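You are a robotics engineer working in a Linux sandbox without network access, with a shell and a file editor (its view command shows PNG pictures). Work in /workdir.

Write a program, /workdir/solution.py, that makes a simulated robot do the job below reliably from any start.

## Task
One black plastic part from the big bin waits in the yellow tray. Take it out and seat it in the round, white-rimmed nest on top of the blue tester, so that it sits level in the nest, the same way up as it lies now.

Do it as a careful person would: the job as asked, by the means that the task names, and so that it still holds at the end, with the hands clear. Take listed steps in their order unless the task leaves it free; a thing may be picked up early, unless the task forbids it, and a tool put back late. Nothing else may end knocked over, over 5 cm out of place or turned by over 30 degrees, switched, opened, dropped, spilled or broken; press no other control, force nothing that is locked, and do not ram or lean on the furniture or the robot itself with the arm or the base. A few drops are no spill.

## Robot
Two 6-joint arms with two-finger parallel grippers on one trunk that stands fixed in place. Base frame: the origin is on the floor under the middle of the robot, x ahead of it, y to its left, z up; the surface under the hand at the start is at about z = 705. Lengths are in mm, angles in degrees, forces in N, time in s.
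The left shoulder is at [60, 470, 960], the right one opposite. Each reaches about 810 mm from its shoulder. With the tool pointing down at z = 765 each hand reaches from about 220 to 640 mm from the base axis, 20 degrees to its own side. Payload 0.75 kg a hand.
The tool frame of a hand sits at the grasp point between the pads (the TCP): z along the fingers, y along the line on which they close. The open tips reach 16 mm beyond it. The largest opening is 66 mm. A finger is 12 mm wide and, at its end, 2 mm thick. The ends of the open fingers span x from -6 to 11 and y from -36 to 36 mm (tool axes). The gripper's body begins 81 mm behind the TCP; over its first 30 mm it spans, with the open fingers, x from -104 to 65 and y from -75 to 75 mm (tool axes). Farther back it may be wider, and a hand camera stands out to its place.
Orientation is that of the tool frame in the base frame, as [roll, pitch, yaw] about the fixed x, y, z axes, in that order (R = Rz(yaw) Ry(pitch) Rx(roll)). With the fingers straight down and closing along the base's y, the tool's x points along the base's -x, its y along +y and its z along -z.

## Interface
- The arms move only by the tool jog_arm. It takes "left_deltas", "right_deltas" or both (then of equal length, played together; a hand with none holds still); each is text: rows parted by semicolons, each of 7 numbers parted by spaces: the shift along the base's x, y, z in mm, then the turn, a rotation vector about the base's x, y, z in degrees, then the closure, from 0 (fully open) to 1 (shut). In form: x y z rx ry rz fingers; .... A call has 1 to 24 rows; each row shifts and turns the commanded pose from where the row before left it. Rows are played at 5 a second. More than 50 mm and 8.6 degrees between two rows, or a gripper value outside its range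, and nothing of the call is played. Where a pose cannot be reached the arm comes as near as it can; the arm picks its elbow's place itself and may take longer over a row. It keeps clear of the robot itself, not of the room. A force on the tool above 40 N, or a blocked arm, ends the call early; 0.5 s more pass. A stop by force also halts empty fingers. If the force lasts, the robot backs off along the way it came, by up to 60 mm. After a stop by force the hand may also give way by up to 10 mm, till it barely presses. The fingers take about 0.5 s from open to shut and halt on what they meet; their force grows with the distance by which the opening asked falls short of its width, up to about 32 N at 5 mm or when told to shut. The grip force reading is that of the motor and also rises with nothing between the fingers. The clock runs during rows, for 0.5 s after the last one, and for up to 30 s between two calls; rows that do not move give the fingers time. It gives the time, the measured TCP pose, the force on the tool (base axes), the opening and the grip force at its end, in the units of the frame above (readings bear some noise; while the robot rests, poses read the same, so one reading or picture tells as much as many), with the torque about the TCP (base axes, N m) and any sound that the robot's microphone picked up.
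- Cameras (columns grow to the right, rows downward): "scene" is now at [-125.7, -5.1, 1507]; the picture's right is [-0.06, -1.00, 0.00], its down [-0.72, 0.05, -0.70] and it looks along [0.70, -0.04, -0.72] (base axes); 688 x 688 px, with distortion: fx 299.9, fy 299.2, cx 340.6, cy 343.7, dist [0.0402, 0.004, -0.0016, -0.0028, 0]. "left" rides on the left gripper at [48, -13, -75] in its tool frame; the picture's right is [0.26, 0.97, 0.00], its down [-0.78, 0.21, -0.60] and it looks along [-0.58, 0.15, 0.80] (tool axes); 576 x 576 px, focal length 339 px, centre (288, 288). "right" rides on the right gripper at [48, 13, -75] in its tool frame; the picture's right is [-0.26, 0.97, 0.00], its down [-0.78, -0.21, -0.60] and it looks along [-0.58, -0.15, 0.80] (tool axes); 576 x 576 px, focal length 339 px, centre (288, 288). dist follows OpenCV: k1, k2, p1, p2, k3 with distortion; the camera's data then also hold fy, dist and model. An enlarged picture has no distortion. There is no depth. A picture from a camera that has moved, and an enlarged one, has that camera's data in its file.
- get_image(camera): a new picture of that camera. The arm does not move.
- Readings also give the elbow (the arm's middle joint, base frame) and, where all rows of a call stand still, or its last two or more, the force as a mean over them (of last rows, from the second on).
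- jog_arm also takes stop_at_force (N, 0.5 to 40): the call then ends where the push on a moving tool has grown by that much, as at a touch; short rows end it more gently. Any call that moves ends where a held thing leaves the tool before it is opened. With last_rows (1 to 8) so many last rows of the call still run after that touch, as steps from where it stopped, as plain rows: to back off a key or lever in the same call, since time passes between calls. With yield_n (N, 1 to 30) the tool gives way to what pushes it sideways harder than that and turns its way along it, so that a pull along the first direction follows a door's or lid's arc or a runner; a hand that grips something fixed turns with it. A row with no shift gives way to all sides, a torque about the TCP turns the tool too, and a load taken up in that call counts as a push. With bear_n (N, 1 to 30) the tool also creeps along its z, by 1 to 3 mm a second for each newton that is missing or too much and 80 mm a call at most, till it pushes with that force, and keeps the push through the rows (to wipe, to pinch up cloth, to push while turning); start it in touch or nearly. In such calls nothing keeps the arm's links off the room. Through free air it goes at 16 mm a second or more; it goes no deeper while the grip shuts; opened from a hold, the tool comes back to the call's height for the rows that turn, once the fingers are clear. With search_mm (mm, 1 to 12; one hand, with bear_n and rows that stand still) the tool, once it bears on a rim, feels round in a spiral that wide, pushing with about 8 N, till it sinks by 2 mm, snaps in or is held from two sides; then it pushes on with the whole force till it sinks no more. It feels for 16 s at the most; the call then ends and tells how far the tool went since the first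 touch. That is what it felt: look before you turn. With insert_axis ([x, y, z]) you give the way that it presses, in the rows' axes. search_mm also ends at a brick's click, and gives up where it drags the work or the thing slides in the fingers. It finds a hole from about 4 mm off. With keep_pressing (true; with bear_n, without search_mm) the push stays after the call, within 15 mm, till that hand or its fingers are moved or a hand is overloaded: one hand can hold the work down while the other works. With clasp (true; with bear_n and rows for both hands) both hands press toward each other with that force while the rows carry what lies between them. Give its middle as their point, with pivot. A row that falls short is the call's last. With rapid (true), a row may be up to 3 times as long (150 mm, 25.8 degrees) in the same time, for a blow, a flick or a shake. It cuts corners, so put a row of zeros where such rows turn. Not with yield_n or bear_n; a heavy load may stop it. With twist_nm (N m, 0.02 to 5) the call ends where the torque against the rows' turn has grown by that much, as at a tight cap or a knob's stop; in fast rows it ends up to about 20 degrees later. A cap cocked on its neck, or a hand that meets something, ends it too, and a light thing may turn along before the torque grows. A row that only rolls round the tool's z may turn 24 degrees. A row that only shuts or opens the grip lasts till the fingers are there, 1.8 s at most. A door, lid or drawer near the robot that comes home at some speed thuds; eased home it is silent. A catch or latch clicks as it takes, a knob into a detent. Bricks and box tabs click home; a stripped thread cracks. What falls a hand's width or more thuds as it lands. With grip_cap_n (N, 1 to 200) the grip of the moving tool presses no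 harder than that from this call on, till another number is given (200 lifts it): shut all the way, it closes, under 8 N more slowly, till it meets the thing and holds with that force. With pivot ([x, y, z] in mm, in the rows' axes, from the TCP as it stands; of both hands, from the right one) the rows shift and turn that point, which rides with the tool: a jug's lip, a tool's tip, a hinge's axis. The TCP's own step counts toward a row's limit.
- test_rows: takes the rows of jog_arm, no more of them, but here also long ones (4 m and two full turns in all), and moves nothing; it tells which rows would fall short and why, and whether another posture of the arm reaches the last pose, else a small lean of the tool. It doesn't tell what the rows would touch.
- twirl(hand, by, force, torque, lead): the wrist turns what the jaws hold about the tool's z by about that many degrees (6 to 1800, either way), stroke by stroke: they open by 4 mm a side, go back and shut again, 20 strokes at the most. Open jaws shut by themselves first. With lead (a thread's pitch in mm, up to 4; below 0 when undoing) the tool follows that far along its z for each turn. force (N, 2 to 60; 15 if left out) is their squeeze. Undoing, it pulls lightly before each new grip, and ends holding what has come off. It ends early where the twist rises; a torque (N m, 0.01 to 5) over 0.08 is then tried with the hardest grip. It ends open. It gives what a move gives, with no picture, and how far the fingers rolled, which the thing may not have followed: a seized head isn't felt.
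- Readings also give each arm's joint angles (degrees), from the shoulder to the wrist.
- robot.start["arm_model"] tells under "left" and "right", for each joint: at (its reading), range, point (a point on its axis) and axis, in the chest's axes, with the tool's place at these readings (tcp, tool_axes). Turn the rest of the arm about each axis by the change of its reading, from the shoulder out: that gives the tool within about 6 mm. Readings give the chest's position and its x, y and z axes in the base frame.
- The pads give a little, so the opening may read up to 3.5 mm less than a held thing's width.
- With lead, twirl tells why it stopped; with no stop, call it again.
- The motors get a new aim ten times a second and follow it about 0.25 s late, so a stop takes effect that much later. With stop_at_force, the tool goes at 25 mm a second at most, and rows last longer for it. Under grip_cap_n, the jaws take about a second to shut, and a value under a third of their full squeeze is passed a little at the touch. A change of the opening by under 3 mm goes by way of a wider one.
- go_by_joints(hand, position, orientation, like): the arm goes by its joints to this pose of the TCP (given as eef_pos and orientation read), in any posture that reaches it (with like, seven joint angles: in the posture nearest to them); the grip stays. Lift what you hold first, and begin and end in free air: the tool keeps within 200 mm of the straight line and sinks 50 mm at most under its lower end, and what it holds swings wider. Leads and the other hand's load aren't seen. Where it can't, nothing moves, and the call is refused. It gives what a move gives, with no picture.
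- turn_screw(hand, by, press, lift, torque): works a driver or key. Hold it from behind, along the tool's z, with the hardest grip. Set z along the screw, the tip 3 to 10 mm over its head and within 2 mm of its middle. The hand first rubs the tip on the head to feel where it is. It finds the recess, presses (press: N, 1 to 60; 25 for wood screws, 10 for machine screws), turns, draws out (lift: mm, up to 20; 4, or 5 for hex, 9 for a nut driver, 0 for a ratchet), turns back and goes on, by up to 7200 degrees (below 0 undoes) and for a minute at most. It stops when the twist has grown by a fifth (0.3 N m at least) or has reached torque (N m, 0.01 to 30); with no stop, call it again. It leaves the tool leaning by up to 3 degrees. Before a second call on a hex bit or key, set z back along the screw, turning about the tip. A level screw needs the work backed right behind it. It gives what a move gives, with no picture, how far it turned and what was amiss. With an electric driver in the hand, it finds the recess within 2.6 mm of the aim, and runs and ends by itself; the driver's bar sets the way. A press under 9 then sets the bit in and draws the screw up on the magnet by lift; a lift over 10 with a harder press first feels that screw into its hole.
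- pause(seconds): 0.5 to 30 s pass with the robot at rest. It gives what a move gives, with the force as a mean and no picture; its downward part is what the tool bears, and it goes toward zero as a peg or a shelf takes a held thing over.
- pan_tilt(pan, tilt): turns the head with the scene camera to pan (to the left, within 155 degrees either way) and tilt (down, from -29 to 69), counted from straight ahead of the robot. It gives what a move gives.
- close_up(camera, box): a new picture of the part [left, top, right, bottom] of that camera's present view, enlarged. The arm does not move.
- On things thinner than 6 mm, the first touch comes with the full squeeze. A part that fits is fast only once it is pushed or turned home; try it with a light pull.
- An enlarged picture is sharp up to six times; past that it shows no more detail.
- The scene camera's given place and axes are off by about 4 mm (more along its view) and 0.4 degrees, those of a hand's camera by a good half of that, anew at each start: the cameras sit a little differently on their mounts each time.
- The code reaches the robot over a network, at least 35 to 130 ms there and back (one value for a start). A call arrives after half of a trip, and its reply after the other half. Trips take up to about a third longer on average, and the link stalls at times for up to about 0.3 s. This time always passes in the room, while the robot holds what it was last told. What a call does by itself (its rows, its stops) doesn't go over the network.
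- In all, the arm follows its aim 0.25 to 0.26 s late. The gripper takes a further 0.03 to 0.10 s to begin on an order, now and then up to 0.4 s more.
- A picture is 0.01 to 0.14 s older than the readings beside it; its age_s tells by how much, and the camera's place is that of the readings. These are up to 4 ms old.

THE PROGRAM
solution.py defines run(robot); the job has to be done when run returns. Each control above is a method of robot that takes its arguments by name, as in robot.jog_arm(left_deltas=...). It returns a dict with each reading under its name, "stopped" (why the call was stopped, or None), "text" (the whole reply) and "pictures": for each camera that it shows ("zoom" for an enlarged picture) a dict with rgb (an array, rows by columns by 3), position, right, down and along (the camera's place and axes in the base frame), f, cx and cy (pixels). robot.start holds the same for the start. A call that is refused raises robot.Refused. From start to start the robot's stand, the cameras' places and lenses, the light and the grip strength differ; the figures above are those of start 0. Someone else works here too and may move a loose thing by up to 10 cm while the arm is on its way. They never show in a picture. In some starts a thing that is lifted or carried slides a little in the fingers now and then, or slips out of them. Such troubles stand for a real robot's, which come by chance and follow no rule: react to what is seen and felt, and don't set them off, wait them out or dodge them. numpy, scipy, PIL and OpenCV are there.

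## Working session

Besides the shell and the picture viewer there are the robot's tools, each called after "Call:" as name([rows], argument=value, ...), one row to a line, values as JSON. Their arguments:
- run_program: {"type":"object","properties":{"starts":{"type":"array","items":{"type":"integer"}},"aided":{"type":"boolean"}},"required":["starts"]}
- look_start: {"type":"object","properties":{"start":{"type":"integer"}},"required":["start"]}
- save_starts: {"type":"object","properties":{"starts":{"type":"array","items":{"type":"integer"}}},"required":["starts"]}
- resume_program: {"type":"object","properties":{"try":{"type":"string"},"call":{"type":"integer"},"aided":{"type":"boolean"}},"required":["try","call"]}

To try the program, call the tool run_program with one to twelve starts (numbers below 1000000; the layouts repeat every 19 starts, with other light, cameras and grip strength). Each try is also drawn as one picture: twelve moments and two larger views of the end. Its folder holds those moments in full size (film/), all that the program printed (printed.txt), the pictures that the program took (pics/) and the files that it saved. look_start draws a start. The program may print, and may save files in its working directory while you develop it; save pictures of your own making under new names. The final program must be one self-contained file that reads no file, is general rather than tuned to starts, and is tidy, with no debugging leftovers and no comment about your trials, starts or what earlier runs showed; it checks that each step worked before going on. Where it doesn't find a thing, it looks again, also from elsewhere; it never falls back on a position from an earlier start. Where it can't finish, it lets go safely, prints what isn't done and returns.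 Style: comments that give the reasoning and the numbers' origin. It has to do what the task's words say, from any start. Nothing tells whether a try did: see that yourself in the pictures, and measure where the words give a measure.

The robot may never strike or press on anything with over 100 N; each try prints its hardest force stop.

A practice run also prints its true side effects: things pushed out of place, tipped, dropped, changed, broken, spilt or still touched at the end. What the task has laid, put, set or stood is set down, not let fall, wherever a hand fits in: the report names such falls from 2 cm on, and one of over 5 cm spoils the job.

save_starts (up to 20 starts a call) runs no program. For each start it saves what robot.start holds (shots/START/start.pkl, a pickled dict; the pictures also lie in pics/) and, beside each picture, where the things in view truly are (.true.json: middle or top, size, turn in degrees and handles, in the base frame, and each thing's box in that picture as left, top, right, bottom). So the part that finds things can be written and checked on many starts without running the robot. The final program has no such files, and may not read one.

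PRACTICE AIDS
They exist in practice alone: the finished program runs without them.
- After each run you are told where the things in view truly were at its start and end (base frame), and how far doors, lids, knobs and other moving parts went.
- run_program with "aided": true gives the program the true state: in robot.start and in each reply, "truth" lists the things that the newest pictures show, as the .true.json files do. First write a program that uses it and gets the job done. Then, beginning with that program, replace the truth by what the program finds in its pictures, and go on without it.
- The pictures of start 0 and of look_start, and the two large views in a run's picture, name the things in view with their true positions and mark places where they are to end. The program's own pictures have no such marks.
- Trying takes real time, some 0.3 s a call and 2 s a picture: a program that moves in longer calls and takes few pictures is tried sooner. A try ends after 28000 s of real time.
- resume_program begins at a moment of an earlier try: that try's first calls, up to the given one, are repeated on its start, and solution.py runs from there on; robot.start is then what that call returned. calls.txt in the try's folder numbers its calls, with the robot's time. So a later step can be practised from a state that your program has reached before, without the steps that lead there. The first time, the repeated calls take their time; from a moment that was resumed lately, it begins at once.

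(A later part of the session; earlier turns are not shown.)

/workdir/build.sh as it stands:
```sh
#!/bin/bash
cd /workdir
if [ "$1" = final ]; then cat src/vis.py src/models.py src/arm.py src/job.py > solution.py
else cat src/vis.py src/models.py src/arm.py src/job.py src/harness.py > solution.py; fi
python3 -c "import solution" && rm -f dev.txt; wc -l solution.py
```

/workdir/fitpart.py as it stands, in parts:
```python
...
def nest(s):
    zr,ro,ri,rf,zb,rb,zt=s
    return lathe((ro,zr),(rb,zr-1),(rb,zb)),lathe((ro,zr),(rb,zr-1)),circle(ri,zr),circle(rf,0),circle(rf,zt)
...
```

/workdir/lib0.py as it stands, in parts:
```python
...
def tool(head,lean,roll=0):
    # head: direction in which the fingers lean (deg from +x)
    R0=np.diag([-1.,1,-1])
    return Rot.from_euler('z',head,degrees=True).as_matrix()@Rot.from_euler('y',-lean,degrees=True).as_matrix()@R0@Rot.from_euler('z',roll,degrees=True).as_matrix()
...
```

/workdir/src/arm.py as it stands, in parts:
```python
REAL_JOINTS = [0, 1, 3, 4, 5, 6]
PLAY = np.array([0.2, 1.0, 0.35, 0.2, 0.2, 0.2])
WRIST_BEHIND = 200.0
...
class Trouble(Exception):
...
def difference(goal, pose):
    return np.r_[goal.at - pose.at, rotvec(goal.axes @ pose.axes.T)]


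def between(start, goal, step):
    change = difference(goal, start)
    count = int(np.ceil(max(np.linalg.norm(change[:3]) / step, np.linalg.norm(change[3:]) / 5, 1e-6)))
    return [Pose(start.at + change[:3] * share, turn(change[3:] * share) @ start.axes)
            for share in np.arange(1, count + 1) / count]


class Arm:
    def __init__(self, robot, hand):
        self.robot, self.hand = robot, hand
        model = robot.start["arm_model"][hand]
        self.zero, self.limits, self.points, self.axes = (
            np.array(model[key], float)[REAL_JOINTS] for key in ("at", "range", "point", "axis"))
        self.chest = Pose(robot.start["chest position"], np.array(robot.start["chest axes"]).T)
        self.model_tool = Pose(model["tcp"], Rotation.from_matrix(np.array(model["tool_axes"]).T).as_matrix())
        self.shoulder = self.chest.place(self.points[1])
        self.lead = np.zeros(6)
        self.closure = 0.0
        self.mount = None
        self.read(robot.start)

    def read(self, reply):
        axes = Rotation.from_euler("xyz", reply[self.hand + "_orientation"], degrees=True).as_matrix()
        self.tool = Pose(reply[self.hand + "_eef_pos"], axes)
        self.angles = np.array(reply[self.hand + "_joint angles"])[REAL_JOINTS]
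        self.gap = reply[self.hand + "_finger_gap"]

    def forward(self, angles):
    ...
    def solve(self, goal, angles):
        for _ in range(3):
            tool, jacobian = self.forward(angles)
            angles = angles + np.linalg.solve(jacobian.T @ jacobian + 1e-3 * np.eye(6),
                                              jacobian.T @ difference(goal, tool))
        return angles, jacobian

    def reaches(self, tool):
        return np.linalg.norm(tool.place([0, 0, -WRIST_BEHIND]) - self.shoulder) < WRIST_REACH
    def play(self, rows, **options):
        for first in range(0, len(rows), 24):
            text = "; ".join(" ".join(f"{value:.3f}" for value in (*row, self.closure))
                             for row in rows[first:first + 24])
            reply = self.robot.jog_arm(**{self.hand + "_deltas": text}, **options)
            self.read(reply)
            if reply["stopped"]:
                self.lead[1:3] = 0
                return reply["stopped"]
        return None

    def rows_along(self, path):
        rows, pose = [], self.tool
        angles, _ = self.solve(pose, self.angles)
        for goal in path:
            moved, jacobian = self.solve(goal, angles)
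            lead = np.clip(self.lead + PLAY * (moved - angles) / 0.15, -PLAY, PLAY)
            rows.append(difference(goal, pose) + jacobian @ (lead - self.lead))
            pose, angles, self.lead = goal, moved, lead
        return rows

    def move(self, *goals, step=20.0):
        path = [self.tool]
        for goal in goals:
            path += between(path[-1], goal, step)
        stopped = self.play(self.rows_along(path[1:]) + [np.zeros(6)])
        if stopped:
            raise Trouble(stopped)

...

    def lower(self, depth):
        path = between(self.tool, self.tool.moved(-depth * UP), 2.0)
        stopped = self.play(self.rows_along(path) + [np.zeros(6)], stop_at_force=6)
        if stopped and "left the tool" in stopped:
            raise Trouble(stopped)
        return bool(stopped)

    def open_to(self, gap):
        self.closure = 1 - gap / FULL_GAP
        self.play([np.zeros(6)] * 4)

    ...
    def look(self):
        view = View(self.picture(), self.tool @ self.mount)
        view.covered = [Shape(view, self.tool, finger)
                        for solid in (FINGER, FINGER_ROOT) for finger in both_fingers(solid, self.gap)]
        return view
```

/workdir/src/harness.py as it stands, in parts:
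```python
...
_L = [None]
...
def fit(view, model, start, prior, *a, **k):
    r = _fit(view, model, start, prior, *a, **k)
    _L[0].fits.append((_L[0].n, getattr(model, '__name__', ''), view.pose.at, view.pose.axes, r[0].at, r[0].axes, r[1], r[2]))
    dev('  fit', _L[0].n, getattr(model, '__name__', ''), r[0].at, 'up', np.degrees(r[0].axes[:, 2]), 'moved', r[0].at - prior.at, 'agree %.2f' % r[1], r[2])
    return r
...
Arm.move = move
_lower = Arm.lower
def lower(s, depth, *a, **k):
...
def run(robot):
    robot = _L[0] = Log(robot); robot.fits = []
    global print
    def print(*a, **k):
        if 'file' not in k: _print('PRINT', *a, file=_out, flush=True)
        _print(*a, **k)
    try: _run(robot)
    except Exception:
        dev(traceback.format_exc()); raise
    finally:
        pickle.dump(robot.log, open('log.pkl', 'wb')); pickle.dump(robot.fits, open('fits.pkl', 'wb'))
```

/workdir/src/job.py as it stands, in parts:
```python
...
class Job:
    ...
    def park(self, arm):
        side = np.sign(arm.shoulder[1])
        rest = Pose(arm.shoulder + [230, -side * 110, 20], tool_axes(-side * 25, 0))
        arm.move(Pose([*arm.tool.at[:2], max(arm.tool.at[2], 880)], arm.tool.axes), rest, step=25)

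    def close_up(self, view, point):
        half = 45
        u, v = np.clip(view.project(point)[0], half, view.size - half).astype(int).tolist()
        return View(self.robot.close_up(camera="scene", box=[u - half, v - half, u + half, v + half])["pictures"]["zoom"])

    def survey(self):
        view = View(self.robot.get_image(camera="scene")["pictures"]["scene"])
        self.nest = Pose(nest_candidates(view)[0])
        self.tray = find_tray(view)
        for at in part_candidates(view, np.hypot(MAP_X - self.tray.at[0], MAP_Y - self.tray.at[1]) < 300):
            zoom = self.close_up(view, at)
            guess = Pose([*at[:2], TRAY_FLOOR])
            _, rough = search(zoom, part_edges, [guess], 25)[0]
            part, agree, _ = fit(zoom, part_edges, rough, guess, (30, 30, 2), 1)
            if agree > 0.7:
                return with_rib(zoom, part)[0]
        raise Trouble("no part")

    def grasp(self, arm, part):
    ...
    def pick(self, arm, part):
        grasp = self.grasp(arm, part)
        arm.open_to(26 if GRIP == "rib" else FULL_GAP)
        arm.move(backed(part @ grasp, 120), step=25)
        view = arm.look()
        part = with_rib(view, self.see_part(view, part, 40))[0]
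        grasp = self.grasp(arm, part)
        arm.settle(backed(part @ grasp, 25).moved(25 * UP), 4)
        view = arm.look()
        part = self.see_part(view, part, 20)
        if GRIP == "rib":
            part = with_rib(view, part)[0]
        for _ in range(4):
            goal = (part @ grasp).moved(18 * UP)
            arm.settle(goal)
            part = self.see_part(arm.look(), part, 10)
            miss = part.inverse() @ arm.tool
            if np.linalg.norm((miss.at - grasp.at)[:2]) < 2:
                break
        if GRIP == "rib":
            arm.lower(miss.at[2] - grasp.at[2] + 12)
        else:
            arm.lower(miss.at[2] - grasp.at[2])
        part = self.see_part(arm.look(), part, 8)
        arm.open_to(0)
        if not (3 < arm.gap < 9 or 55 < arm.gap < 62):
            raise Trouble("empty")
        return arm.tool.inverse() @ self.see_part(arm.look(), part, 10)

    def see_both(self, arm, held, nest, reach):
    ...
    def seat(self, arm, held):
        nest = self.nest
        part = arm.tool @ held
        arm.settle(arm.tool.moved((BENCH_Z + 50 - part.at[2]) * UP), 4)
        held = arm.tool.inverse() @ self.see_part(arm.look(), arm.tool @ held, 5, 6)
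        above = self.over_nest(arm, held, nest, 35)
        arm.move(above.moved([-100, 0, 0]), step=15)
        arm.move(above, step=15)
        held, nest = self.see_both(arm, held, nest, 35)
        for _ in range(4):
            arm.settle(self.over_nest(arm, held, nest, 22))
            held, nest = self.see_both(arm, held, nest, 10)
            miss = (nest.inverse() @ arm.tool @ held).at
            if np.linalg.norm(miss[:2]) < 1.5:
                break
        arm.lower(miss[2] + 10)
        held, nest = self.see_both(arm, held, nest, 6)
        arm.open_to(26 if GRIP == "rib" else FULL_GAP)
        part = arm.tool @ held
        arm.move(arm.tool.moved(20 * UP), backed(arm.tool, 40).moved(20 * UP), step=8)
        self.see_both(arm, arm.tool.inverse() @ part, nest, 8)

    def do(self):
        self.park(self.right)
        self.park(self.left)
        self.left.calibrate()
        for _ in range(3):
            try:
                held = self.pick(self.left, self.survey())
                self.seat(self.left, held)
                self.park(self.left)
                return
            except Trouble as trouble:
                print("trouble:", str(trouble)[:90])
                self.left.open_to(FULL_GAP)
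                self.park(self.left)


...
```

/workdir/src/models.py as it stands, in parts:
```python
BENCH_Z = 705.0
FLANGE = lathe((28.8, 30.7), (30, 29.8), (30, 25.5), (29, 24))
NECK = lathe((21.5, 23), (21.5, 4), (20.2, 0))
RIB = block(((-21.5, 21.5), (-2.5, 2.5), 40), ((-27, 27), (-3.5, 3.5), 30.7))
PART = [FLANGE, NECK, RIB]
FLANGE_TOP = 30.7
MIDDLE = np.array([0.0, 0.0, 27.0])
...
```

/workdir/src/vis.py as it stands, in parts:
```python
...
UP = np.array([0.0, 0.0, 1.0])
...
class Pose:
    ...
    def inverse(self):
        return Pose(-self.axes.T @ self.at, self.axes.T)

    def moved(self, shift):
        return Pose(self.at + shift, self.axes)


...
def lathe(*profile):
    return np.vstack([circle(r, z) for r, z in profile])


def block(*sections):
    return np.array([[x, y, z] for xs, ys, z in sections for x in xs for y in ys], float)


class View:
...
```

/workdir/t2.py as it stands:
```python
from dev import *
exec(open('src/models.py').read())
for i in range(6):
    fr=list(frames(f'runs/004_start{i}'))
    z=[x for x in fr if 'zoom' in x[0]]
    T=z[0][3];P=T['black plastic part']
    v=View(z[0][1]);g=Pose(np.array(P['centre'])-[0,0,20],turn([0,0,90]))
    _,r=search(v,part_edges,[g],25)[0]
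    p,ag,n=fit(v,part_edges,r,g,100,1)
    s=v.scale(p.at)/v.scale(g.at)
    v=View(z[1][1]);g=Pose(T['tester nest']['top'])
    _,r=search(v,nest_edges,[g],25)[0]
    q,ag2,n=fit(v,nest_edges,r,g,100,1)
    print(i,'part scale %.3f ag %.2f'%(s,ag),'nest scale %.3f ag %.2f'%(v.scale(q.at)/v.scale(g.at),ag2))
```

```bash
cd /workdir; python3 - <<'EOF'
s=open('src/models.py').read()
s=s.replace("""FLANGE = lathe((28.8, 30.7), (30, 29.8), (30, 25.5), (29, 24))
NECK = lathe((21.5, 23), (21.5, 4), (20.2, 0))
RIB = block(((-21.5, 21.5), (-2.5, 2.5), 40), ((-27, 27), (-3.5, 3.5), 30.7))""","""FLANGE = lathe((29.6, 31.2), (30.8, 30.3), (30.8, 25.9), (29.8, 24.4))
NECK = lathe((22, 23.3), (22, 3.8), (20.7, 0))
RIB = block(((-22, 22), (-2.5, 2.5), 40.4), ((-27.7, 27.7), (-3.6, 3.6), 31.2))""").replace("FLANGE_TOP = 30.7","FLANGE_TOP = 31.2")
open('src/models.py','w').write(s)
s=open('src/job.py').read()
s=s.replace("""            part, agree, _ = fit(zoom, part_edges, rough, guess, (30, 30, 2), 1)""","""            part, agree, _ = fit(zoom, part_edges, rough, guess, (30, 30, 8), 1)""")
open('src/job.py','w').write(s)
EOF
python3 t2.py; ./build.sh
```

```text
0 part scale 1.000 ag 0.97 nest scale 0.999 ag 0.87
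1 part scale 0.996 ag 0.99 nest scale 0.992 ag 0.86
2 part scale 1.000 ag 0.99 nest scale 0.997 ag 0.88
3 part scale 1.007 ag 0.97 nest scale 1.005 ag 0.90
4 part scale 1.004 ag 0.99 nest scale 1.000 ag 0.87
5 part scale 0.998 ag 0.97 nest scale 0.995 ag 0.89
710 solution.py
```

Call:
run_program(starts=[0,2], aided=true)

```text
start 0: the program ran to its end; ended at 82 s after 62 calls; force stops 0; side effects: none; picture: runs/007_start0/film.png
truly, at the start (base frame, mm): black plastic part middle [340.0, -140.0, 729.0], turned -90.0 degrees; tester nest top [485.0, 55.0, 748.0], turned -90.0 degrees; yellow test button middle [485.0, 135.0, 752.0], slid to -0.0 (shut 0.0, open 4.0); tester air valve middle [488.0, 220.0, 758.0], turned to 0.0 degrees (shut 0.0, open 90.0); yellow tray middle [340.0, -140.0, 722.0], turned -90.0 degrees; parts scale tare button middle [452.0, -475.0, 724.0], slid to -0.0 (shut 0.0, open 2.0); parts scale middle [538.0, -420.0, 714.0], turned -90.0 degrees; green tray middle [540.0, 385.0, 722.0], turned -90.0 degrees
truly, at the end (base frame, mm): black plastic part middle [340.0, -140.0, 729.0], turned -90.0 degrees; tester nest top [485.0, 55.0, 748.0], turned -90.0 degrees; parts scale tare button middle [452.0, -475.0, 724.0], slid to -0.0 (shut 0.0, open 2.0); tester air valve middle [488.0, 220.0, 758.0], turned to 0.0 degrees (shut 0.0, open 90.0); yellow tray middle [340.0, -140.0, 722.0], turned -90.0 degrees; parts scale middle [538.0, -420.0, 714.0], turned -90.0 degrees; green tray middle [540.0, 385.0, 722.0], turned -90.0 degrees; yellow test button middle [485.0, 135.0, 752.0], slid to -0.0 (shut 0.0, open 4.0); black plastic part middle [502.0, -598.0, 729.0], turned -70.0 degrees
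truly, parts that move: yellow test button slides from 0 (shut) to 4 (open) mm: -0 at the start, -0 to -0 on the way, -0 at the end; tester air valve turns from 0 (shut) to 90 (open) degrees: 0 at the start, 0 to 0 on the way, 0 at the end; parts scale tare button slides from 0 (shut) to 2 (open) mm: -0 at the start, -0 to -0 on the way, -0 at the end
trouble: empty
trouble: empty
trouble: empty

start 2: the program ran to its end; ended at 48 s after 46 calls; force stops 0; side effects: none; picture: runs/007_start2/film.png
truly, at the start (base frame, mm): black plastic part middle [340.0, -90.0, 729.0], turned -90.0 degrees; tester nest top [485.0, 105.0, 748.0], turned -90.0 degrees; yellow test button middle [485.0, 185.0, 752.0], slid to -0.0 (shut 0.0, open 4.0); tester air valve middle [488.0, 270.0, 758.0], turned to 0.0 degrees (shut 0.0, open 90.0); yellow tray middle [340.0, -90.0, 722.0], turned -90.0 degrees; green tray middle [540.0, 435.0, 722.0], turned -90.0 degrees; parts scale tare button middle [452.0, -425.0, 724.0], slid to -0.0 (shut 0.0, open 2.0); parts scale middle [538.0, -370.0, 714.0], turned -90.0 degrees
truly, at the end (base frame, mm): black plastic part middle [483.0, 106.0, 768.0], turned -39.0 degrees; tester nest top [485.0, 105.0, 748.0], turned -90.0 degrees; tester air valve middle [488.0, 270.0, 758.0], turned to 0.0 degrees (shut 0.0, open 90.0); parts scale tare button middle [452.0, -425.0, 724.0], slid to -0.0 (shut 0.0, open 2.0); yellow test button middle [485.0, 185.0, 752.0], slid to -0.0 (shut 0.0, open 4.0); parts scale middle [538.0, -370.0, 714.0], turned -90.0 degrees; green tray middle [540.0, 435.0, 722.0], turned -90.0 degrees; black plastic part middle [502.0, -548.0, 729.0], turned -70.0 degrees; yellow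 tray middle [340.0, -90.0, 722.0], turned -90.0 degrees; black plastic part middle [576.0, -550.0, 729.0], turned 30.0 degrees; black plastic part middle [500.0, -640.0, 729.0], turned -20.0 degrees; blue tray middle [540.0, -595.0, 722.0], turned -90.0 degrees
truly, parts that move: yellow test button slides from 0 (shut) to 4 (open) mm: -0 at the start, -0 to -0 on the way, -0 at the end; tester air valve turns from 0 (shut) to 90 (open) degrees: 0 at the start, 0 to 0 on the way, 0 at the end; parts scale tare button slides from 0 (shut) to 2 (open) mm: -0 at the start, -0 to -0 on the way, -0 at the end
trouble: part not seen
trouble: no part
trouble: no part
```

```bash
cd /workdir; head -32 runs/007_start0/dev.txt; echo; head -52 runs/007_start2/dev.txt
```

```text
      TRUTH 0 part [340.0, -140.0, 729.0] -90.0 0
      TRUTH 0 yellow tray [340.0, -140.0, 722.0] -90.0 0
move 1 right [ 290.9 -361.8  984.9] err [ 0.9 -1.8  4.9  1.   0.4 -0.2] gap 66.1 J [ 24.3 -17.7 123.    1.1  74.7  -0.9]
move 2 left [292.8 359.8 990.6] err [ 2.6 -0.2 10.6 -1.7  0.6 -0.1] gap 66.1 J [ 23.9 -17.6 121.8   1.8  75.7  -1.6]
  fit 3 edges [295.2 358.1 988.4] up [ -0.7  -1.7 -57.3] moved [ 2.4 -1.7 -2.2] agree 0.95 121
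  fit 5 part_edges [ 338.6 -129.6  708. ] up [ 0.3 -0.2 57.3] moved [-1.4  4.4 -1. ] agree 0.97 77
open_to 6 26 -> 25.9
move 7 left [339.  -67.5 852.2] err [ -0.3   3.9 -11.1   1.6   0.7   0.1] gap 25.9 J [ 57.9  43.4  67.1  19.2  48.9 -41.9]
  fit 8 part_edges [ 338.3 -131.6  705.6] up [ 3.2 -0.7 57.2] moved [-0.3 -2.  -2.4] agree 0.96 78
move 9 left [ 343.2 -118.   801.3] err [ 2.1 -0.8 -0.2 -0.1 -0.3  0.1] gap 25.9 J [ 59.9  56.8  52.5  20.2  46.9 -35.9]
  fit 10 part_edges [ 339.  -132.3  706.7] up [ 3.5 -0.6 57.2] moved [ 0.7 -0.7  1.1] agree 0.99 79
move 11 left [ 340.3 -130.2  773.6] err [-1.5 -0.2 -0.1  0.1  0.   0. ] gap 25.9 J [ 60.6  62.5  46.5  20.3  47.3 -35.1]
move 12 left [ 341.9 -130.6  773.5] err [ 0.1 -0.6 -0.2  0.1  0.  -0.1] gap 25.9 J [ 60.4  62.9  45.7  20.4  47.8 -35.2]
  fit 13 part_edges [ 340.2 -132.6  706.9] up [ 3.4 -0.2 57.2] moved [ 1.2 -0.3  0.1] agree 0.99 75
move 14 left [ 344.4 -126.7  767.2] err [ 1.6  3.2 -6.6  0.3  0.4 -0.2] gap 25.9 J [ 60.   62.9  47.1  21.2  46.5 -36.4]
move 15 left [ 340.9 -130.2  771.3] err [-1.9 -0.3 -2.5  0.2 -0.  -0.1] gap 25.9 J [ 60.5  62.6  46.9  20.5  46.5 -35.4]
move 16 left [ 344.1 -130.7  775.2] err [ 1.3 -0.8  1.4 -0.2 -0.2  0.2] gap 25.9 J [ 60.3  62.4  46.6  20.5  46.6 -35.4]
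move 17 left [ 342.2 -128.9  773.8] err [-0.6  1.  -0.   0.1  0.2  0.1] gap 25.9 J [ 60.3  62.2  47.3  20.8  46.7 -35.6]
  fit 18 part_edges [ 340.  -132.8  706.8] up [ 3.4  0.  57.2] moved [-0.1 -0.2 -0. ] agree 1.00 73
      STOP 19 stopped in row 1 (left hand): the force on the tool changed by as much as was asked; the commanded pose now li
lower 19 29.9 went [ 0.1  0.   0.3  0.  -0.1 -0.1]
  fit 20 part_edges [ 340.2 -132.7  706.9] up [ 3.4  0.1 57.2] moved [0.1 0.1 0. ] agree 1.00 75
open_to 21 0 -> 0.0
PRINT trouble: empty
open_to 22 66.0 -> 65.7
move 24 left [ 295.8  351.6 1003.1] err [ 5.6 -8.4 23.1  0.3 -1.2 -0.9] gap 65.7 J [ 27.3 -17.5 119.3  -0.9  77.3   1.6]
  fit 26 part_edges [ 338.6 -129.6  708. ] up [ 0.3 -0.2 57.3] moved [-1.4  4.4 -1. ] agree 0.97 77
open_to 27 26 -> 25.7
move 28 left [342.5 -70.6 857. ] err [ 3.2  0.8 -6.3  0.9  0.9 -0.2] gap 25.7 J [ 57.5  43.8  65.6  19.9  49.7 -42.6]
  fit 29 part_edges [ 338.1 -131.6  706. ] up [ 3.1 -0.8 57.2] moved [-0.5 -2.  -2. ] agree 0.95 77
move 30 left [ 340.3 -116.3  799.5] err [-0.5  1.1 -2.4  0.2 -0.2 -0.1] gap 25.7 J [ 60.1  56.5  53.3  19.8  46.6 -35.7]
  fit 31 part_edges [ 339.  -132.1  706.7] up [ 3.4 -0.5 57.2] moved [ 0.9 -0.5  0.7] agree 0.99 79

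      TRUTH 0 part [340.0, -90.0, 729.0] -90.0 0
      TRUTH 0 yellow tray [340.0, -90.0, 722.0] -90.0 0
move 1 right [ 290.1 -360.7  988.7] err [ 0.1 -0.8  8.5  1.5  0.9 -0.1] gap 66.0 J [ 24.1 -17.7 122.3   1.7  75.7  -1.3]
move 2 left [291.9 360.6 990.7] err [ 1.7  0.5 10.5 -1.4  0.4  0.3] gap 66.0 J [ 24.1 -17.8 122.    1.6  75.6  -1.1]
  fit 3 edges [294.9 363.4 986. ] up [ -0.4  -1.4 -57.3] moved [ 3.   2.8 -4.7] agree 0.97 120
  fit 5 part_edges [342.5 -92.3 710.4] up [ 0.1  0.1 57.3] moved [0.5 3.7 1.4] agree 0.99 77
open_to 6 26 -> 26.0
move 7 left [345.1 -54.3 863.9] err [ 2.2  1.6 -9.8  1.2  0.8 -0. ] gap 26.0 J [ 58.3  46.   57.6  10.7  63.  -35.4]
  fit 8 part_edges [341.8 -79.2 700.3] up [ 0.1 -2.2 57.3] moved [ -0.7  13.1 -10.1] agree 1.00 80
move 9 left [342.8 -74.9 797. ] err [ 0.7  0.1 -1.5  0.3 -0.1 -0.3] gap 26.0 J [ 60.   55.9  51.5   9.4  59.8 -35.3]
  fit 10 part_edges [343.4 -80.4 701.9] up [ 0.1 -2.2 57.3] moved [ 1.6 -1.2  1.6] agree 1.00 72
move 11 left [342.4 -82.8 770.3] err [-1.1  0.2  1.2 -0.2 -0.3  0.3] gap 26.0 J [ 60.4  59.7  49.2   9.6  57.6 -35.2]
move 12 left [342.8 -83.3 768.7] err [-0.7 -0.3 -0.4  0.   0.3 -0.2] gap 26.0 J [ 60.2  60.5  47.9  10.1  58.6 -35.8]
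  fit 13 part_edges [344.  -81.4 702.6] up [ 0.2 -1.8 57.3] moved [ 0.6 -1.   0.7] agree 0.94 67
      STOP 14 stopped in row 6 (left hand): the force on the tool changed by as much as was asked; the commanded pose now li
lower 14 28.9 went [-0.2  0.9 -9.7  0.3  0.2 -0.2]
  fit 15 part_edges [343.5 -81.6 702.7] up [ 0.2 -1.8 57.3] moved [-0.5 -0.2  0.1] agree 0.93 57
      TRUTH 16 part [339.0, -90.0, 730.0] -90.0 0
open_to 16 0 -> 4.8
  fit 17 part_edges [342.3 -81.4 703.2] up [-0.  -2.4 57.2] moved [-1.2  0.2  0.6] agree 0.94 55
      TRUTH 18 part [340.0, -90.0, 775.0] -89.0 1
move 18 left [343.7 -82.9 804.5] err [ 1.2 -0.5 -6.6  0.9  0.2  0.2] gap 4.8 J [ 60.2  58.6  44.4   9.2  65.2 -34.4]
      TRUTH 19 part [338.0, -91.0, 783.0] -90.0 0
move 19 left [342.2 -83.3 812.7] err [-0.3 -0.9  1.6 -0.2  0.  -0.3] gap 4.8 J [ 60.1  57.   46.1   9.8  64.2 -35.2]
  fit 20 part_edges [342.1 -82.8 756.6] up [-0.6 -1.2 57.3] moved [ 0.1 -0.2 -0.1] agree 1.00 57
      TRUTH 21 part [385.0, 102.0, 820.0] -39.0 2
move 21 left [387.4 108.3 851.4] err [ 3.5 -2.6 12.3  1.6 -1.6  0.2] gap 4.8 J [49.2 24.8 98.6 -5.3 40.1 12. ]
      TRUTH 22 part [480.0, 105.0, 806.0] -39.0 2
move 22 left [481.5 111.5 837.5] err [-2.4  0.6 -1.6 -0.3  0.2  0.3] gap 4.8 J [39.8 36.9 79.9  2.4 46.3 -1.9]
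  fit 23 part_edges [481.4 110.4 781.2] up [ 0.3  0.4 57.3] moved [ 0.   0.  -0.1] agree 0.95 57
  fit 23 nest_edges [485.4 112.3 742.1] up [ 1.4 -1.1 57.3] moved [ 1.4  2.3 -5.9] agree 0.74 104
      TRUTH 24 part [485.0, 106.0, 788.0] -39.0 1
move 24 left [487.7 111.9 819.8] err [ 0.5  0.5 -0.5  0.2 -0.1 -0.1] gap 4.8 J [39.5 40.3 77.   1.7 47.7 -2. ]
  fit 25 part_edges [487.1 112.  763.5] up [ 1.2 -0.9 57.3] moved [ 0.5 -0.5 -0.1] agree 0.82 55
  fit 25 nest_edges [485.9 112.  742.4] up [ 1.4 -1.7 57.3] moved [ 0.5 -0.2  0.3] agree 0.73 100
      TRUTH 26 part [486.0, 107.0, 780.0] -39.0 1
      STOP 26 stopped in row 6 (left hand): the force on the tool changed by as much as was asked; the commanded pose now li
lower 26 31.1 went [ 0.1  0.5 -8.6  0.3  0.2  0. ]
  fit 27 part_edges [487.  112.8 754.9] up [ 1.4 -1.2 57.3] moved [-0.  0.  0.] agree 0.82 55
  fit 27 nest_edges [485.8 112.1 742.6] up [ 1.2 -2.  57.2] moved [-0.1  0.1  0.2] agree 0.75 92
      TRUTH 28 part [483.0, 106.0, 768.0] -39.0 0
open_to 28 26 -> 25.8
move 29 left [481.3 117.7 867.5] err [ 1.1 -1.4 -2.6  0.5  0.4  0.1] gap 25.8 J [39.5 35.1 76.5  1.5 54.3 -1.7]
  fit 30 part_edges [484.3 113.5 753.6] up [-0.7  0.2 57.3] moved [-2.3  1.4 -1.5] agree 0.29 80
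PRINT trouble: part not seen
open_to 31 66.0 -> 65.8
move 32 left [295.4 356.5 999.6] err [ 5.2 -3.6 19.4 -0.7 -1.5 -0.2] gap 65.8 J [ 25.7 -18.3 120.6   0.   76.    0.5]
  fit 34 part_edges [521.3 109.4 709.1] up [ 0.1 -0.1 57.3] moved [ 1.3 -6.6  0.1] agree 0.48 77
  fit 35 part_edges [460.7  86.1 709.9] up [-0.  -0.  57.3] moved [22.7  0.1  0.9] agree 0.20 78
  fit 36 part_edges [ 391.9 -361.8  708.2] up [ 0.  -0.  57.3] moved [-18.1  -5.8  -0.8] agree 0.13 78
  fit 37 part_edges [266.8 -40.  709.2] up [-0.   0.  57.3] moved [24.8  4.   0.2] agree 0.18 76
PRINT trouble: no part
```

```bash
cd /workdir; python3 - <<'EOF'
s=open('src/arm.py').read()
s=s.replace("""        self.lead = np.zeros(6)
        self.closure = 0.0
        self.mount = None
        self.read(robot.start)
""","""        self.closure = 0.0
        self.mount = None
        self.read(robot.start)
        self.aim, self.lead = self.angles, np.zeros(6)
""")
s=s.replace("""        return angles, jacobian

""","""        return angles

""")
s=s.replace("""                self.lead[1:3] = 0
""","""                self.aim, self.lead = self.angles, np.zeros(6)
""")
a=s.index("    def rows_along");b=s.index("    def move(")
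s=s[:a]+'''    def rows_along(self, path):
        rows, angles = [], self.solve(self.tool, self.angles)
        for goal in path:
            change = self.solve(goal, angles) - angles
            lead = np.clip(self.lead + PLAY * change / 0.15, -PLAY, PLAY)
            aim = self.aim + change + lead - self.lead
            rows.append(difference(self.forward(aim)[0], self.forward(self.aim)[0]))
            angles, self.aim, self.lead = angles + change, aim, lead
        return rows

'''+s[b:]
a=s.index("    def lower");b=s.index("    def open_to(")
s=s[:a]+'''    def lower(self, depth):
        path = between(self.tool, self.tool.moved(-depth * UP), 4.0)
        stopped = self.play(self.rows_along(path) + [np.zeros(6)], stop_at_force=25)
        if stopped:
            raise Trouble(stopped)

'''+s[b:]
s=s.replace("PLAY = np.array([0.2, 1.0, 0.35, 0.2, 0.2, 0.2])","PLAY = np.array([0.15, 0.9, 0.25, 0.1, 0.1, 0.1])")
open('src/arm.py','w').write(s)
s=open('src/job.py').read()
s=s.replace("arm.lower(miss.at[2] - grasp.at[2] + 12)","arm.lower(miss.at[2] - grasp.at[2] + 4)").replace("arm.lower(miss[2] + 10)","arm.lower(miss[2] + 4)")
s=s.replace("""        self.see_both(arm, arm.tool.inverse() @ part, nest, 8)
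""","""        arm.look()
""").replace("""                self.park(self.left)
                return
""","""                self.park(self.left)
                self.close_up(View(self.robot.get_image(camera="scene")["pictures"]["scene"]), self.nest.at)
                return
""").replace("for _ in range(3):\n            try","for _ in range(2):\n            try")
open('src/job.py','w').write(s)
s=open('src/harness.py').read()
s=s.replace("""_lower = Arm.lower""","""_play = Arm.play
def play(s, rows, **k):
    a = s.angles; r = _play(s, rows, **k)
    if not r: _L[0].plays.append((_L[0].n, s.hand, a, s.angles, s.aim, s.lead, len(rows), s.gap))
    return r
Arm.play = play
_lower = Arm.lower""").replace("robot.fits = []","robot.fits = []; robot.plays = []").replace("pickle.dump(robot.fits, open('fits.pkl', 'wb'))","pickle.dump(robot.fits, open('fits.pkl', 'wb')); pickle.dump(robot.plays, open('plays.pkl', 'wb'))")
open('src/harness.py','w').write(s)
EOF
./build.sh
```

```text
716 solution.py
```

Call:
run_program(starts=[0,1,2,3,4,5,6,7], aided=true)

```text
start 0: the program ran to its end; ended at 42 s after 33 calls; force stops 0; side effects: none; picture: runs/008_start0/film.png
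truly, at the start (base frame, mm): black plastic part middle [340.0, -140.0, 729.0], turned -90.0 degrees; tester nest top [485.0, 55.0, 748.0], turned -90.0 degrees; yellow test button middle [485.0, 135.0, 752.0], slid to -0.0 (shut 0.0, open 4.0); tester air valve middle [488.0, 220.0, 758.0], turned to 0.0 degrees (shut 0.0, open 90.0); yellow tray middle [340.0, -140.0, 722.0], turned -90.0 degrees; parts scale tare button middle [452.0, -475.0, 724.0], slid to -0.0 (shut 0.0, open 2.0); parts scale middle [538.0, -420.0, 714.0], turned -90.0 degrees; green tray middle [540.0, 385.0, 722.0], turned -90.0 degrees
truly, at the end (base frame, mm): black plastic part middle [486.0, 57.0, 768.0], turned -48.0 degrees; tester nest top [485.0, 55.0, 748.0], turned -90.0 degrees; parts scale tare button middle [452.0, -475.0, 724.0], slid to -0.0 (shut 0.0, open 2.0); tester air valve middle [488.0, 220.0, 758.0], turned to 0.0 degrees (shut 0.0, open 90.0); yellow tray middle [340.0, -140.0, 722.0], turned -90.0 degrees; parts scale middle [538.0, -420.0, 714.0], turned -90.0 degrees; green tray middle [540.0, 385.0, 722.0], turned -90.0 degrees; yellow test button middle [485.0, 135.0, 752.0], slid to -0.0 (shut 0.0, open 4.0); black plastic part middle [502.0, -598.0, 729.0], turned -70.0 degrees
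truly, parts that move: yellow test button slides from 0 (shut) to 4 (open) mm: -0 at the start, -0 to -0 on the way, -0 at the end; tester air valve turns from 0 (shut) to 90 (open) degrees: 0 at the start, 0 to 0 on the way, 0 at the end; parts scale tare button slides from 0 (shut) to 2 (open) mm: -0 at the start, -0 to -0 on the way, -0 at the end

start 1: the program ran to its end; ended at 40 s after 33 calls; force stops 0; side effects: none; picture: runs/008_start1/film.png
truly, at the start (base frame, mm): black plastic part middle [290.0, -40.0, 729.0], turned -90.0 degrees; tester nest top [435.0, 155.0, 748.0], turned -90.0 degrees; tester air valve middle [438.0, 320.0, 758.0], turned to 0.0 degrees (shut 0.0, open 90.0); yellow test button middle [435.0, 235.0, 752.0], slid to -0.0 (shut 0.0, open 4.0); green tray middle [490.0, 485.0, 722.0], turned -90.0 degrees; yellow tray middle [290.0, -40.0, 722.0], turned -90.0 degrees; parts scale middle [488.0, -320.0, 714.0], turned -90.0 degrees; parts scale tare button middle [402.0, -375.0, 724.0], slid to -0.0 (shut 0.0, open 2.0); yellow patch lead middle [783.0, 253.0, 709.0]
truly, at the end (base frame, mm): black plastic part middle [435.0, 155.0, 768.0], turned -40.0 degrees; tester nest top [435.0, 155.0, 748.0], turned -90.0 degrees; tester air valve middle [438.0, 320.0, 758.0], turned to 0.0 degrees (shut 0.0, open 90.0); parts scale tare button middle [402.0, -375.0, 724.0], slid to -0.0 (shut 0.0, open 2.0); yellow test button middle [435.0, 235.0, 752.0], slid to -0.0 (shut 0.0, open 4.0); black plastic part middle [452.0, -498.0, 729.0], turned -70.0 degrees; parts scale middle [488.0, -320.0, 714.0], turned -90.0 degrees; green tray middle [490.0, 485.0, 722.0], turned -90.0 degrees; black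 plastic part middle [526.0, -500.0, 729.0], turned 30.0 degrees; black plastic part middle [450.0, -590.0, 729.0], turned -20.0 degrees; blue tray middle [490.0, -545.0, 722.0], turned -90.0 degrees; cracked plastic part middle [525.0, -588.0, 729.0], turned -20.0 degrees; yellow tray middle [290.0, -40.0, 722.0], turned -90.0 degrees
truly, parts that move: tester air valve turns from 0 (shut) to 90 (open) degrees: 0 at the start, 0 to 0 on the way, 0 at the end; yellow test button slides from 0 (shut) to 4 (open) mm: -0 at the start, -0 to -0 on the way, -0 at the end; parts scale tare button slides from 0 (shut) to 2 (open) mm: -0 at the start, -0 to -0 on the way, -0 at the end

start 2: the program ran to its end; ended at 37 s after 30 calls; force stops 0; side effects: none; picture: runs/008_start2/film.png
truly, at the start (base frame, mm): black plastic part middle [340.0, -90.0, 729.0], turned -90.0 degrees; tester nest top [485.0, 105.0, 748.0], turned -90.0 degrees; yellow test button middle [485.0, 185.0, 752.0], slid to -0.0 (shut 0.0, open 4.0); tester air valve middle [488.0, 270.0, 758.0], turned to 0.0 degrees (shut 0.0, open 90.0); yellow tray middle [340.0, -90.0, 722.0], turned -90.0 degrees; green tray middle [540.0, 435.0, 722.0], turned -90.0 degrees; parts scale tare button middle [452.0, -425.0, 724.0], slid to -0.0 (shut 0.0, open 2.0); parts scale middle [538.0, -370.0, 714.0], turned -90.0 degrees
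truly, at the end (base frame, mm): black plastic part middle [488.0, 26.0, 735.0], turned 52.0 degrees; tester nest top [485.0, 105.0, 748.0], turned -90.0 degrees; tester air valve middle [488.0, 270.0, 758.0], turned to 0.0 degrees (shut 0.0, open 90.0); parts scale tare button middle [452.0, -425.0, 724.0], slid to -0.0 (shut 0.0, open 2.0); yellow test button middle [485.0, 185.0, 752.0], slid to -0.0 (shut 0.0, open 4.0); parts scale middle [538.0, -370.0, 714.0], turned -90.0 degrees; green tray middle [540.0, 435.0, 722.0], turned -90.0 degrees; black plastic part middle [502.0, -548.0, 729.0], turned -70.0 degrees; yellow tray middle [340.0, -90.0, 722.0], turned -90.0 degrees; black plastic part middle [576.0, -550.0, 729.0], turned 30.0 degrees; black plastic part middle [500.0, -640.0, 729.0], turned -20.0 degrees; blue tray middle [540.0, -595.0, 722.0], turned -90.0 degrees
truly, parts that move: yellow test button slides from 0 (shut) to 4 (open) mm: -0 at the start, -0 to -0 on the way, -0 at the end; tester air valve turns from 0 (shut) to 90 (open) degrees: 0 at the start, 0 to 0 on the way, 0 at the end; parts scale tare button slides from 0 (shut) to 2 (open) mm: -0 at the start, -0 to -0 on the way, -0 at the end
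trouble: stopped in row 8 (left hand): the held thing left the tool; the commanded pose is now the 
trouble: no part

start 3: the program ran to its end; ended at 48 s after 42 calls; force stops 0; side effects: none; picture: runs/008_start3/film.png
truly, at the start (base frame, mm): black plastic part middle [390.0, -90.0, 729.0], turned -90.0 degrees; tester nest top [535.0, 105.0, 748.0], turned -90.0 degrees; yellow tray middle [390.0, -90.0, 722.0], turned -90.0 degrees; yellow test button middle [535.0, 185.0, 752.0], slid to -0.0 (shut 0.0, open 4.0); tester air valve middle [538.0, 270.0, 758.0], turned to 0.0 degrees (shut 0.0, open 90.0); green tray middle [590.0, 435.0, 722.0], turned -90.0 degrees; parts scale tare button middle [502.0, -425.0, 724.0], slid to -0.0 (shut 0.0, open 2.0)
truly, at the end (base frame, mm): black plastic part middle [533.0, 103.0, 768.0], turned -34.0 degrees; tester nest top [535.0, 105.0, 748.0], turned -90.0 degrees; tester air valve middle [538.0, 270.0, 758.0], turned to 0.0 degrees (shut 0.0, open 90.0); parts scale tare button middle [502.0, -425.0, 724.0], slid to -0.0 (shut 0.0, open 2.0); yellow test button middle [535.0, 185.0, 752.0], slid to -0.0 (shut 0.0, open 4.0); yellow tray middle [390.0, -90.0, 722.0], turned -90.0 degrees; parts scale middle [588.0, -370.0, 714.0], turned -90.0 degrees; green tray middle [590.0, 435.0, 722.0], turned -90.0 degrees; black plastic part middle [552.0, -548.0, 729.0], turned -70.0 degrees
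truly, parts that move: yellow test button slides from 0 (shut) to 4 (open) mm: -0 at the start, -0 to -0 on the way, -0 at the end; tester air valve turns from 0 (shut) to 90 (open) degrees: 0 at the start, 0 to 0 on the way, 0 at the end; parts scale tare button slides from 0 (shut) to 2 (open) mm: -0 at the start, -0 to -0 on the way, -0 at the end
trouble: part not seen
trouble: no part

start 4: the program ran to its end; ended at 41 s after 32 calls; force stops 0; side effects: none; picture: runs/008_start4/film.png
truly, at the start (base frame, mm): black plastic part middle [340.0, -140.0, 729.0], turned -90.0 degrees; tester nest top [485.0, 55.0, 748.0], turned -90.0 degrees; yellow tray middle [340.0, -140.0, 722.0], turned -90.0 degrees; yellow test button middle [485.0, 135.0, 752.0], slid to -0.0 (shut 0.0, open 4.0); tester air valve middle [488.0, 220.0, 758.0], turned to 0.0 degrees (shut 0.0, open 90.0)
truly, at the end (base frame, mm): black plastic part middle [486.0, 57.0, 768.0], turned -40.0 degrees; tester nest top [485.0, 55.0, 748.0], turned -90.0 degrees; parts scale tare button middle [452.0, -475.0, 724.0], slid to -0.0 (shut 0.0, open 2.0); tester air valve middle [488.0, 220.0, 758.0], turned to 0.0 degrees (shut 0.0, open 90.0); yellow tray middle [340.0, -140.0, 722.0], turned -90.0 degrees; green tray middle [540.0, 385.0, 722.0], turned -90.0 degrees; parts scale middle [538.0, -420.0, 714.0], turned -90.0 degrees; yellow test button middle [485.0, 135.0, 752.0], slid to -0.0 (shut 0.0, open 4.0); black plastic part middle [502.0, -598.0, 729.0], turned -70.0 degrees
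truly, parts that move: yellow test button slides from 0 (shut) to 4 (open) mm: -0 at the start, -0 to -0 on the way, -0 at the end; tester air valve turns from 0 (shut) to 90 (open) degrees: 0 at the start, 0 to 0 on the way, 0 at the end; parts scale tare button slides from 0 (shut) to 2 (open) mm: -0 at the start, -0 to -0 on the way, -0 at the end

start 5: the program ran to its end; ended at 41 s after 35 calls; force stops 0; side effects: none; picture: runs/008_start5/film.png
truly, at the start (base frame, mm): black plastic part middle [290.0, -40.0, 729.0], turned -90.0 degrees; tester nest top [435.0, 155.0, 748.0], turned -90.0 degrees; yellow test button middle [435.0, 235.0, 752.0], slid to -0.0 (shut 0.0, open 4.0); tester air valve middle [438.0, 320.0, 758.0], turned to 0.0 degrees (shut 0.0, open 90.0); yellow tray middle [290.0, -40.0, 722.0], turned -90.0 degrees; green tray middle [490.0, 485.0, 722.0], turned -90.0 degrees; parts scale middle [488.0, -320.0, 714.0], turned -90.0 degrees; parts scale tare button middle [402.0, -375.0, 724.0], slid to -0.0 (shut 0.0, open 2.0)
truly, at the end (base frame, mm): black plastic part middle [436.0, 154.0, 768.0], turned -27.0 degrees; tester nest top [435.0, 155.0, 748.0], turned -90.0 degrees; tester air valve middle [438.0, 320.0, 758.0], turned to 0.0 degrees (shut 0.0, open 90.0); parts scale tare button middle [402.0, -375.0, 724.0], slid to -0.0 (shut 0.0, open 2.0); yellow test button middle [435.0, 235.0, 752.0], slid to -0.0 (shut 0.0, open 4.0); black plastic part middle [452.0, -498.0, 729.0], turned -70.0 degrees; parts scale middle [488.0, -320.0, 714.0], turned -90.0 degrees; green tray middle [490.0, 485.0, 722.0], turned -90.0 degrees; black plastic part middle [526.0, -500.0, 729.0],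 turned 30.0 degrees; black plastic part middle [450.0, -590.0, 729.0], turned -20.0 degrees; blue tray middle [490.0, -545.0, 722.0], turned -90.0 degrees; cracked plastic part middle [525.0, -588.0, 729.0], turned -20.0 degrees; yellow tray middle [290.0, -40.0, 722.0], turned -90.0 degrees
truly, parts that move: yellow test button slides from 0 (shut) to 4 (open) mm: -0 at the start, -0 to -0 on the way, -0 at the end; tester air valve turns from 0 (shut) to 90 (open) degrees: 0 at the start, 0 to 0 on the way, 0 at the end; parts scale tare button slides from 0 (shut) to 2 (open) mm: -0 at the start, -0 to -0 on the way, -0 at the end
trouble: stopped in row 8 (left hand): the force on the tool changed by as much as was asked; the c
trouble: no part

start 6: the program ran to its end; ended at 46 s after 37 calls; force stops 0; side effects: none; picture: runs/008_start6/film.png
truly, at the start (base frame, mm): black plastic part middle [340.0, -90.0, 729.0], turned -90.0 degrees; tester nest top [485.0, 105.0, 748.0], turned -90.0 degrees; yellow tray middle [340.0, -90.0, 722.0], turned -90.0 degrees; yellow test button middle [485.0, 185.0, 752.0], slid to -0.0 (shut 0.0, open 4.0); tester air valve middle [488.0, 270.0, 758.0], turned to 0.0 degrees (shut 0.0, open 90.0); parts scale tare button middle [452.0, -425.0, 724.0], slid to -0.0 (shut 0.0, open 2.0); parts scale middle [538.0, -370.0, 714.0], turned -90.0 degrees
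truly, at the end (base frame, mm): black plastic part middle [485.0, 104.0, 768.0], turned -41.0 degrees; tester nest top [485.0, 105.0, 748.0], turned -90.0 degrees; parts scale tare button middle [452.0, -425.0, 724.0], slid to -0.0 (shut 0.0, open 2.0); tester air valve middle [488.0, 270.0, 758.0], turned to 0.0 degrees (shut 0.0, open 90.0); yellow test button middle [485.0, 185.0, 752.0], slid to -0.0 (shut 0.0, open 4.0); parts scale middle [538.0, -370.0, 714.0], turned -90.0 degrees; green tray middle [540.0, 435.0, 722.0], turned -90.0 degrees; black plastic part middle [502.0, -548.0, 729.0], turned -70.0 degrees; yellow tray middle [340.0, -90.0, 722.0], turned -90.0 degrees; black plastic part middle [576.0, -550.0, 729.0], turned 30.0 degrees; black plastic part middle [500.0, -640.0, 729.0], turned -20.0 degrees; blue tray middle [540.0, -595.0, 722.0], turned -90.0 degrees
truly, parts that move: yellow test button slides from 0 (shut) to 4 (open) mm: -0 at the start, -0 to -0 on the way, -0 at the end; tester air valve turns from 0 (shut) to 90 (open) degrees: 0 at the start, 0 to 0 on the way, 0 at the end; parts scale tare button slides from 0 (shut) to 2 (open) mm: -0 at the start, -0 to -0 on the way, -0 at the end

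start 7: the program ran to its end; ended at 58 s after 42 calls; force stops 0; side effects: none; picture: runs/008_start7/film.png
truly, at the start (base frame, mm): black plastic part middle [390.0, -90.0, 729.0], turned -90.0 degrees; tester nest top [535.0, 105.0, 748.0], turned -90.0 degrees; yellow test button middle [535.0, 185.0, 752.0], slid to -0.0 (shut 0.0, open 4.0); tester air valve middle [538.0, 270.0, 758.0], turned to 0.0 degrees (shut 0.0, open 90.0); yellow tray middle [390.0, -90.0, 722.0], turned -90.0 degrees; green tray middle [590.0, 435.0, 722.0], turned -90.0 degrees
truly, at the end (base frame, mm): black plastic part middle [393.0, -90.0, 729.0], turned -89.0 degrees; tester nest top [535.0, 105.0, 748.0], turned -90.0 degrees; parts scale tare button middle [502.0, -425.0, 724.0], slid to -0.0 (shut 0.0, open 2.0); tester air valve middle [538.0, 270.0, 758.0], turned to 0.0 degrees (shut 0.0, open 90.0); yellow test button middle [535.0, 185.0, 752.0], slid to -0.0 (shut 0.0, open 4.0); yellow tray middle [390.0, -90.0, 722.0], turned -90.0 degrees; parts scale middle [588.0, -370.0, 714.0], turned -90.0 degrees; green tray middle [590.0, 435.0, 722.0], turned -90.0 degrees; black plastic part middle [552.0, -548.0, 729.0], turned -70.0 degrees
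truly, parts that move: yellow test button slides from 0 (shut) to 4 (open) mm: -0 at the start, -0 to -0 on the way, -0 at the end; tester air valve turns from 0 (shut) to 90 (open) degrees: 0 at the start, 0 to 0 on the way, 0 at the end; parts scale tare button slides from 0 (shut) to 2 (open) mm: -0 at the start, -0 to -0 on the way, -0 at the end
trouble: stopped in row 4 (left hand): the force on the tool changed by as much as was asked; the c
trouble: stopped in row 7 (left hand): the force on the tool changed by as much as was asked; the c
```

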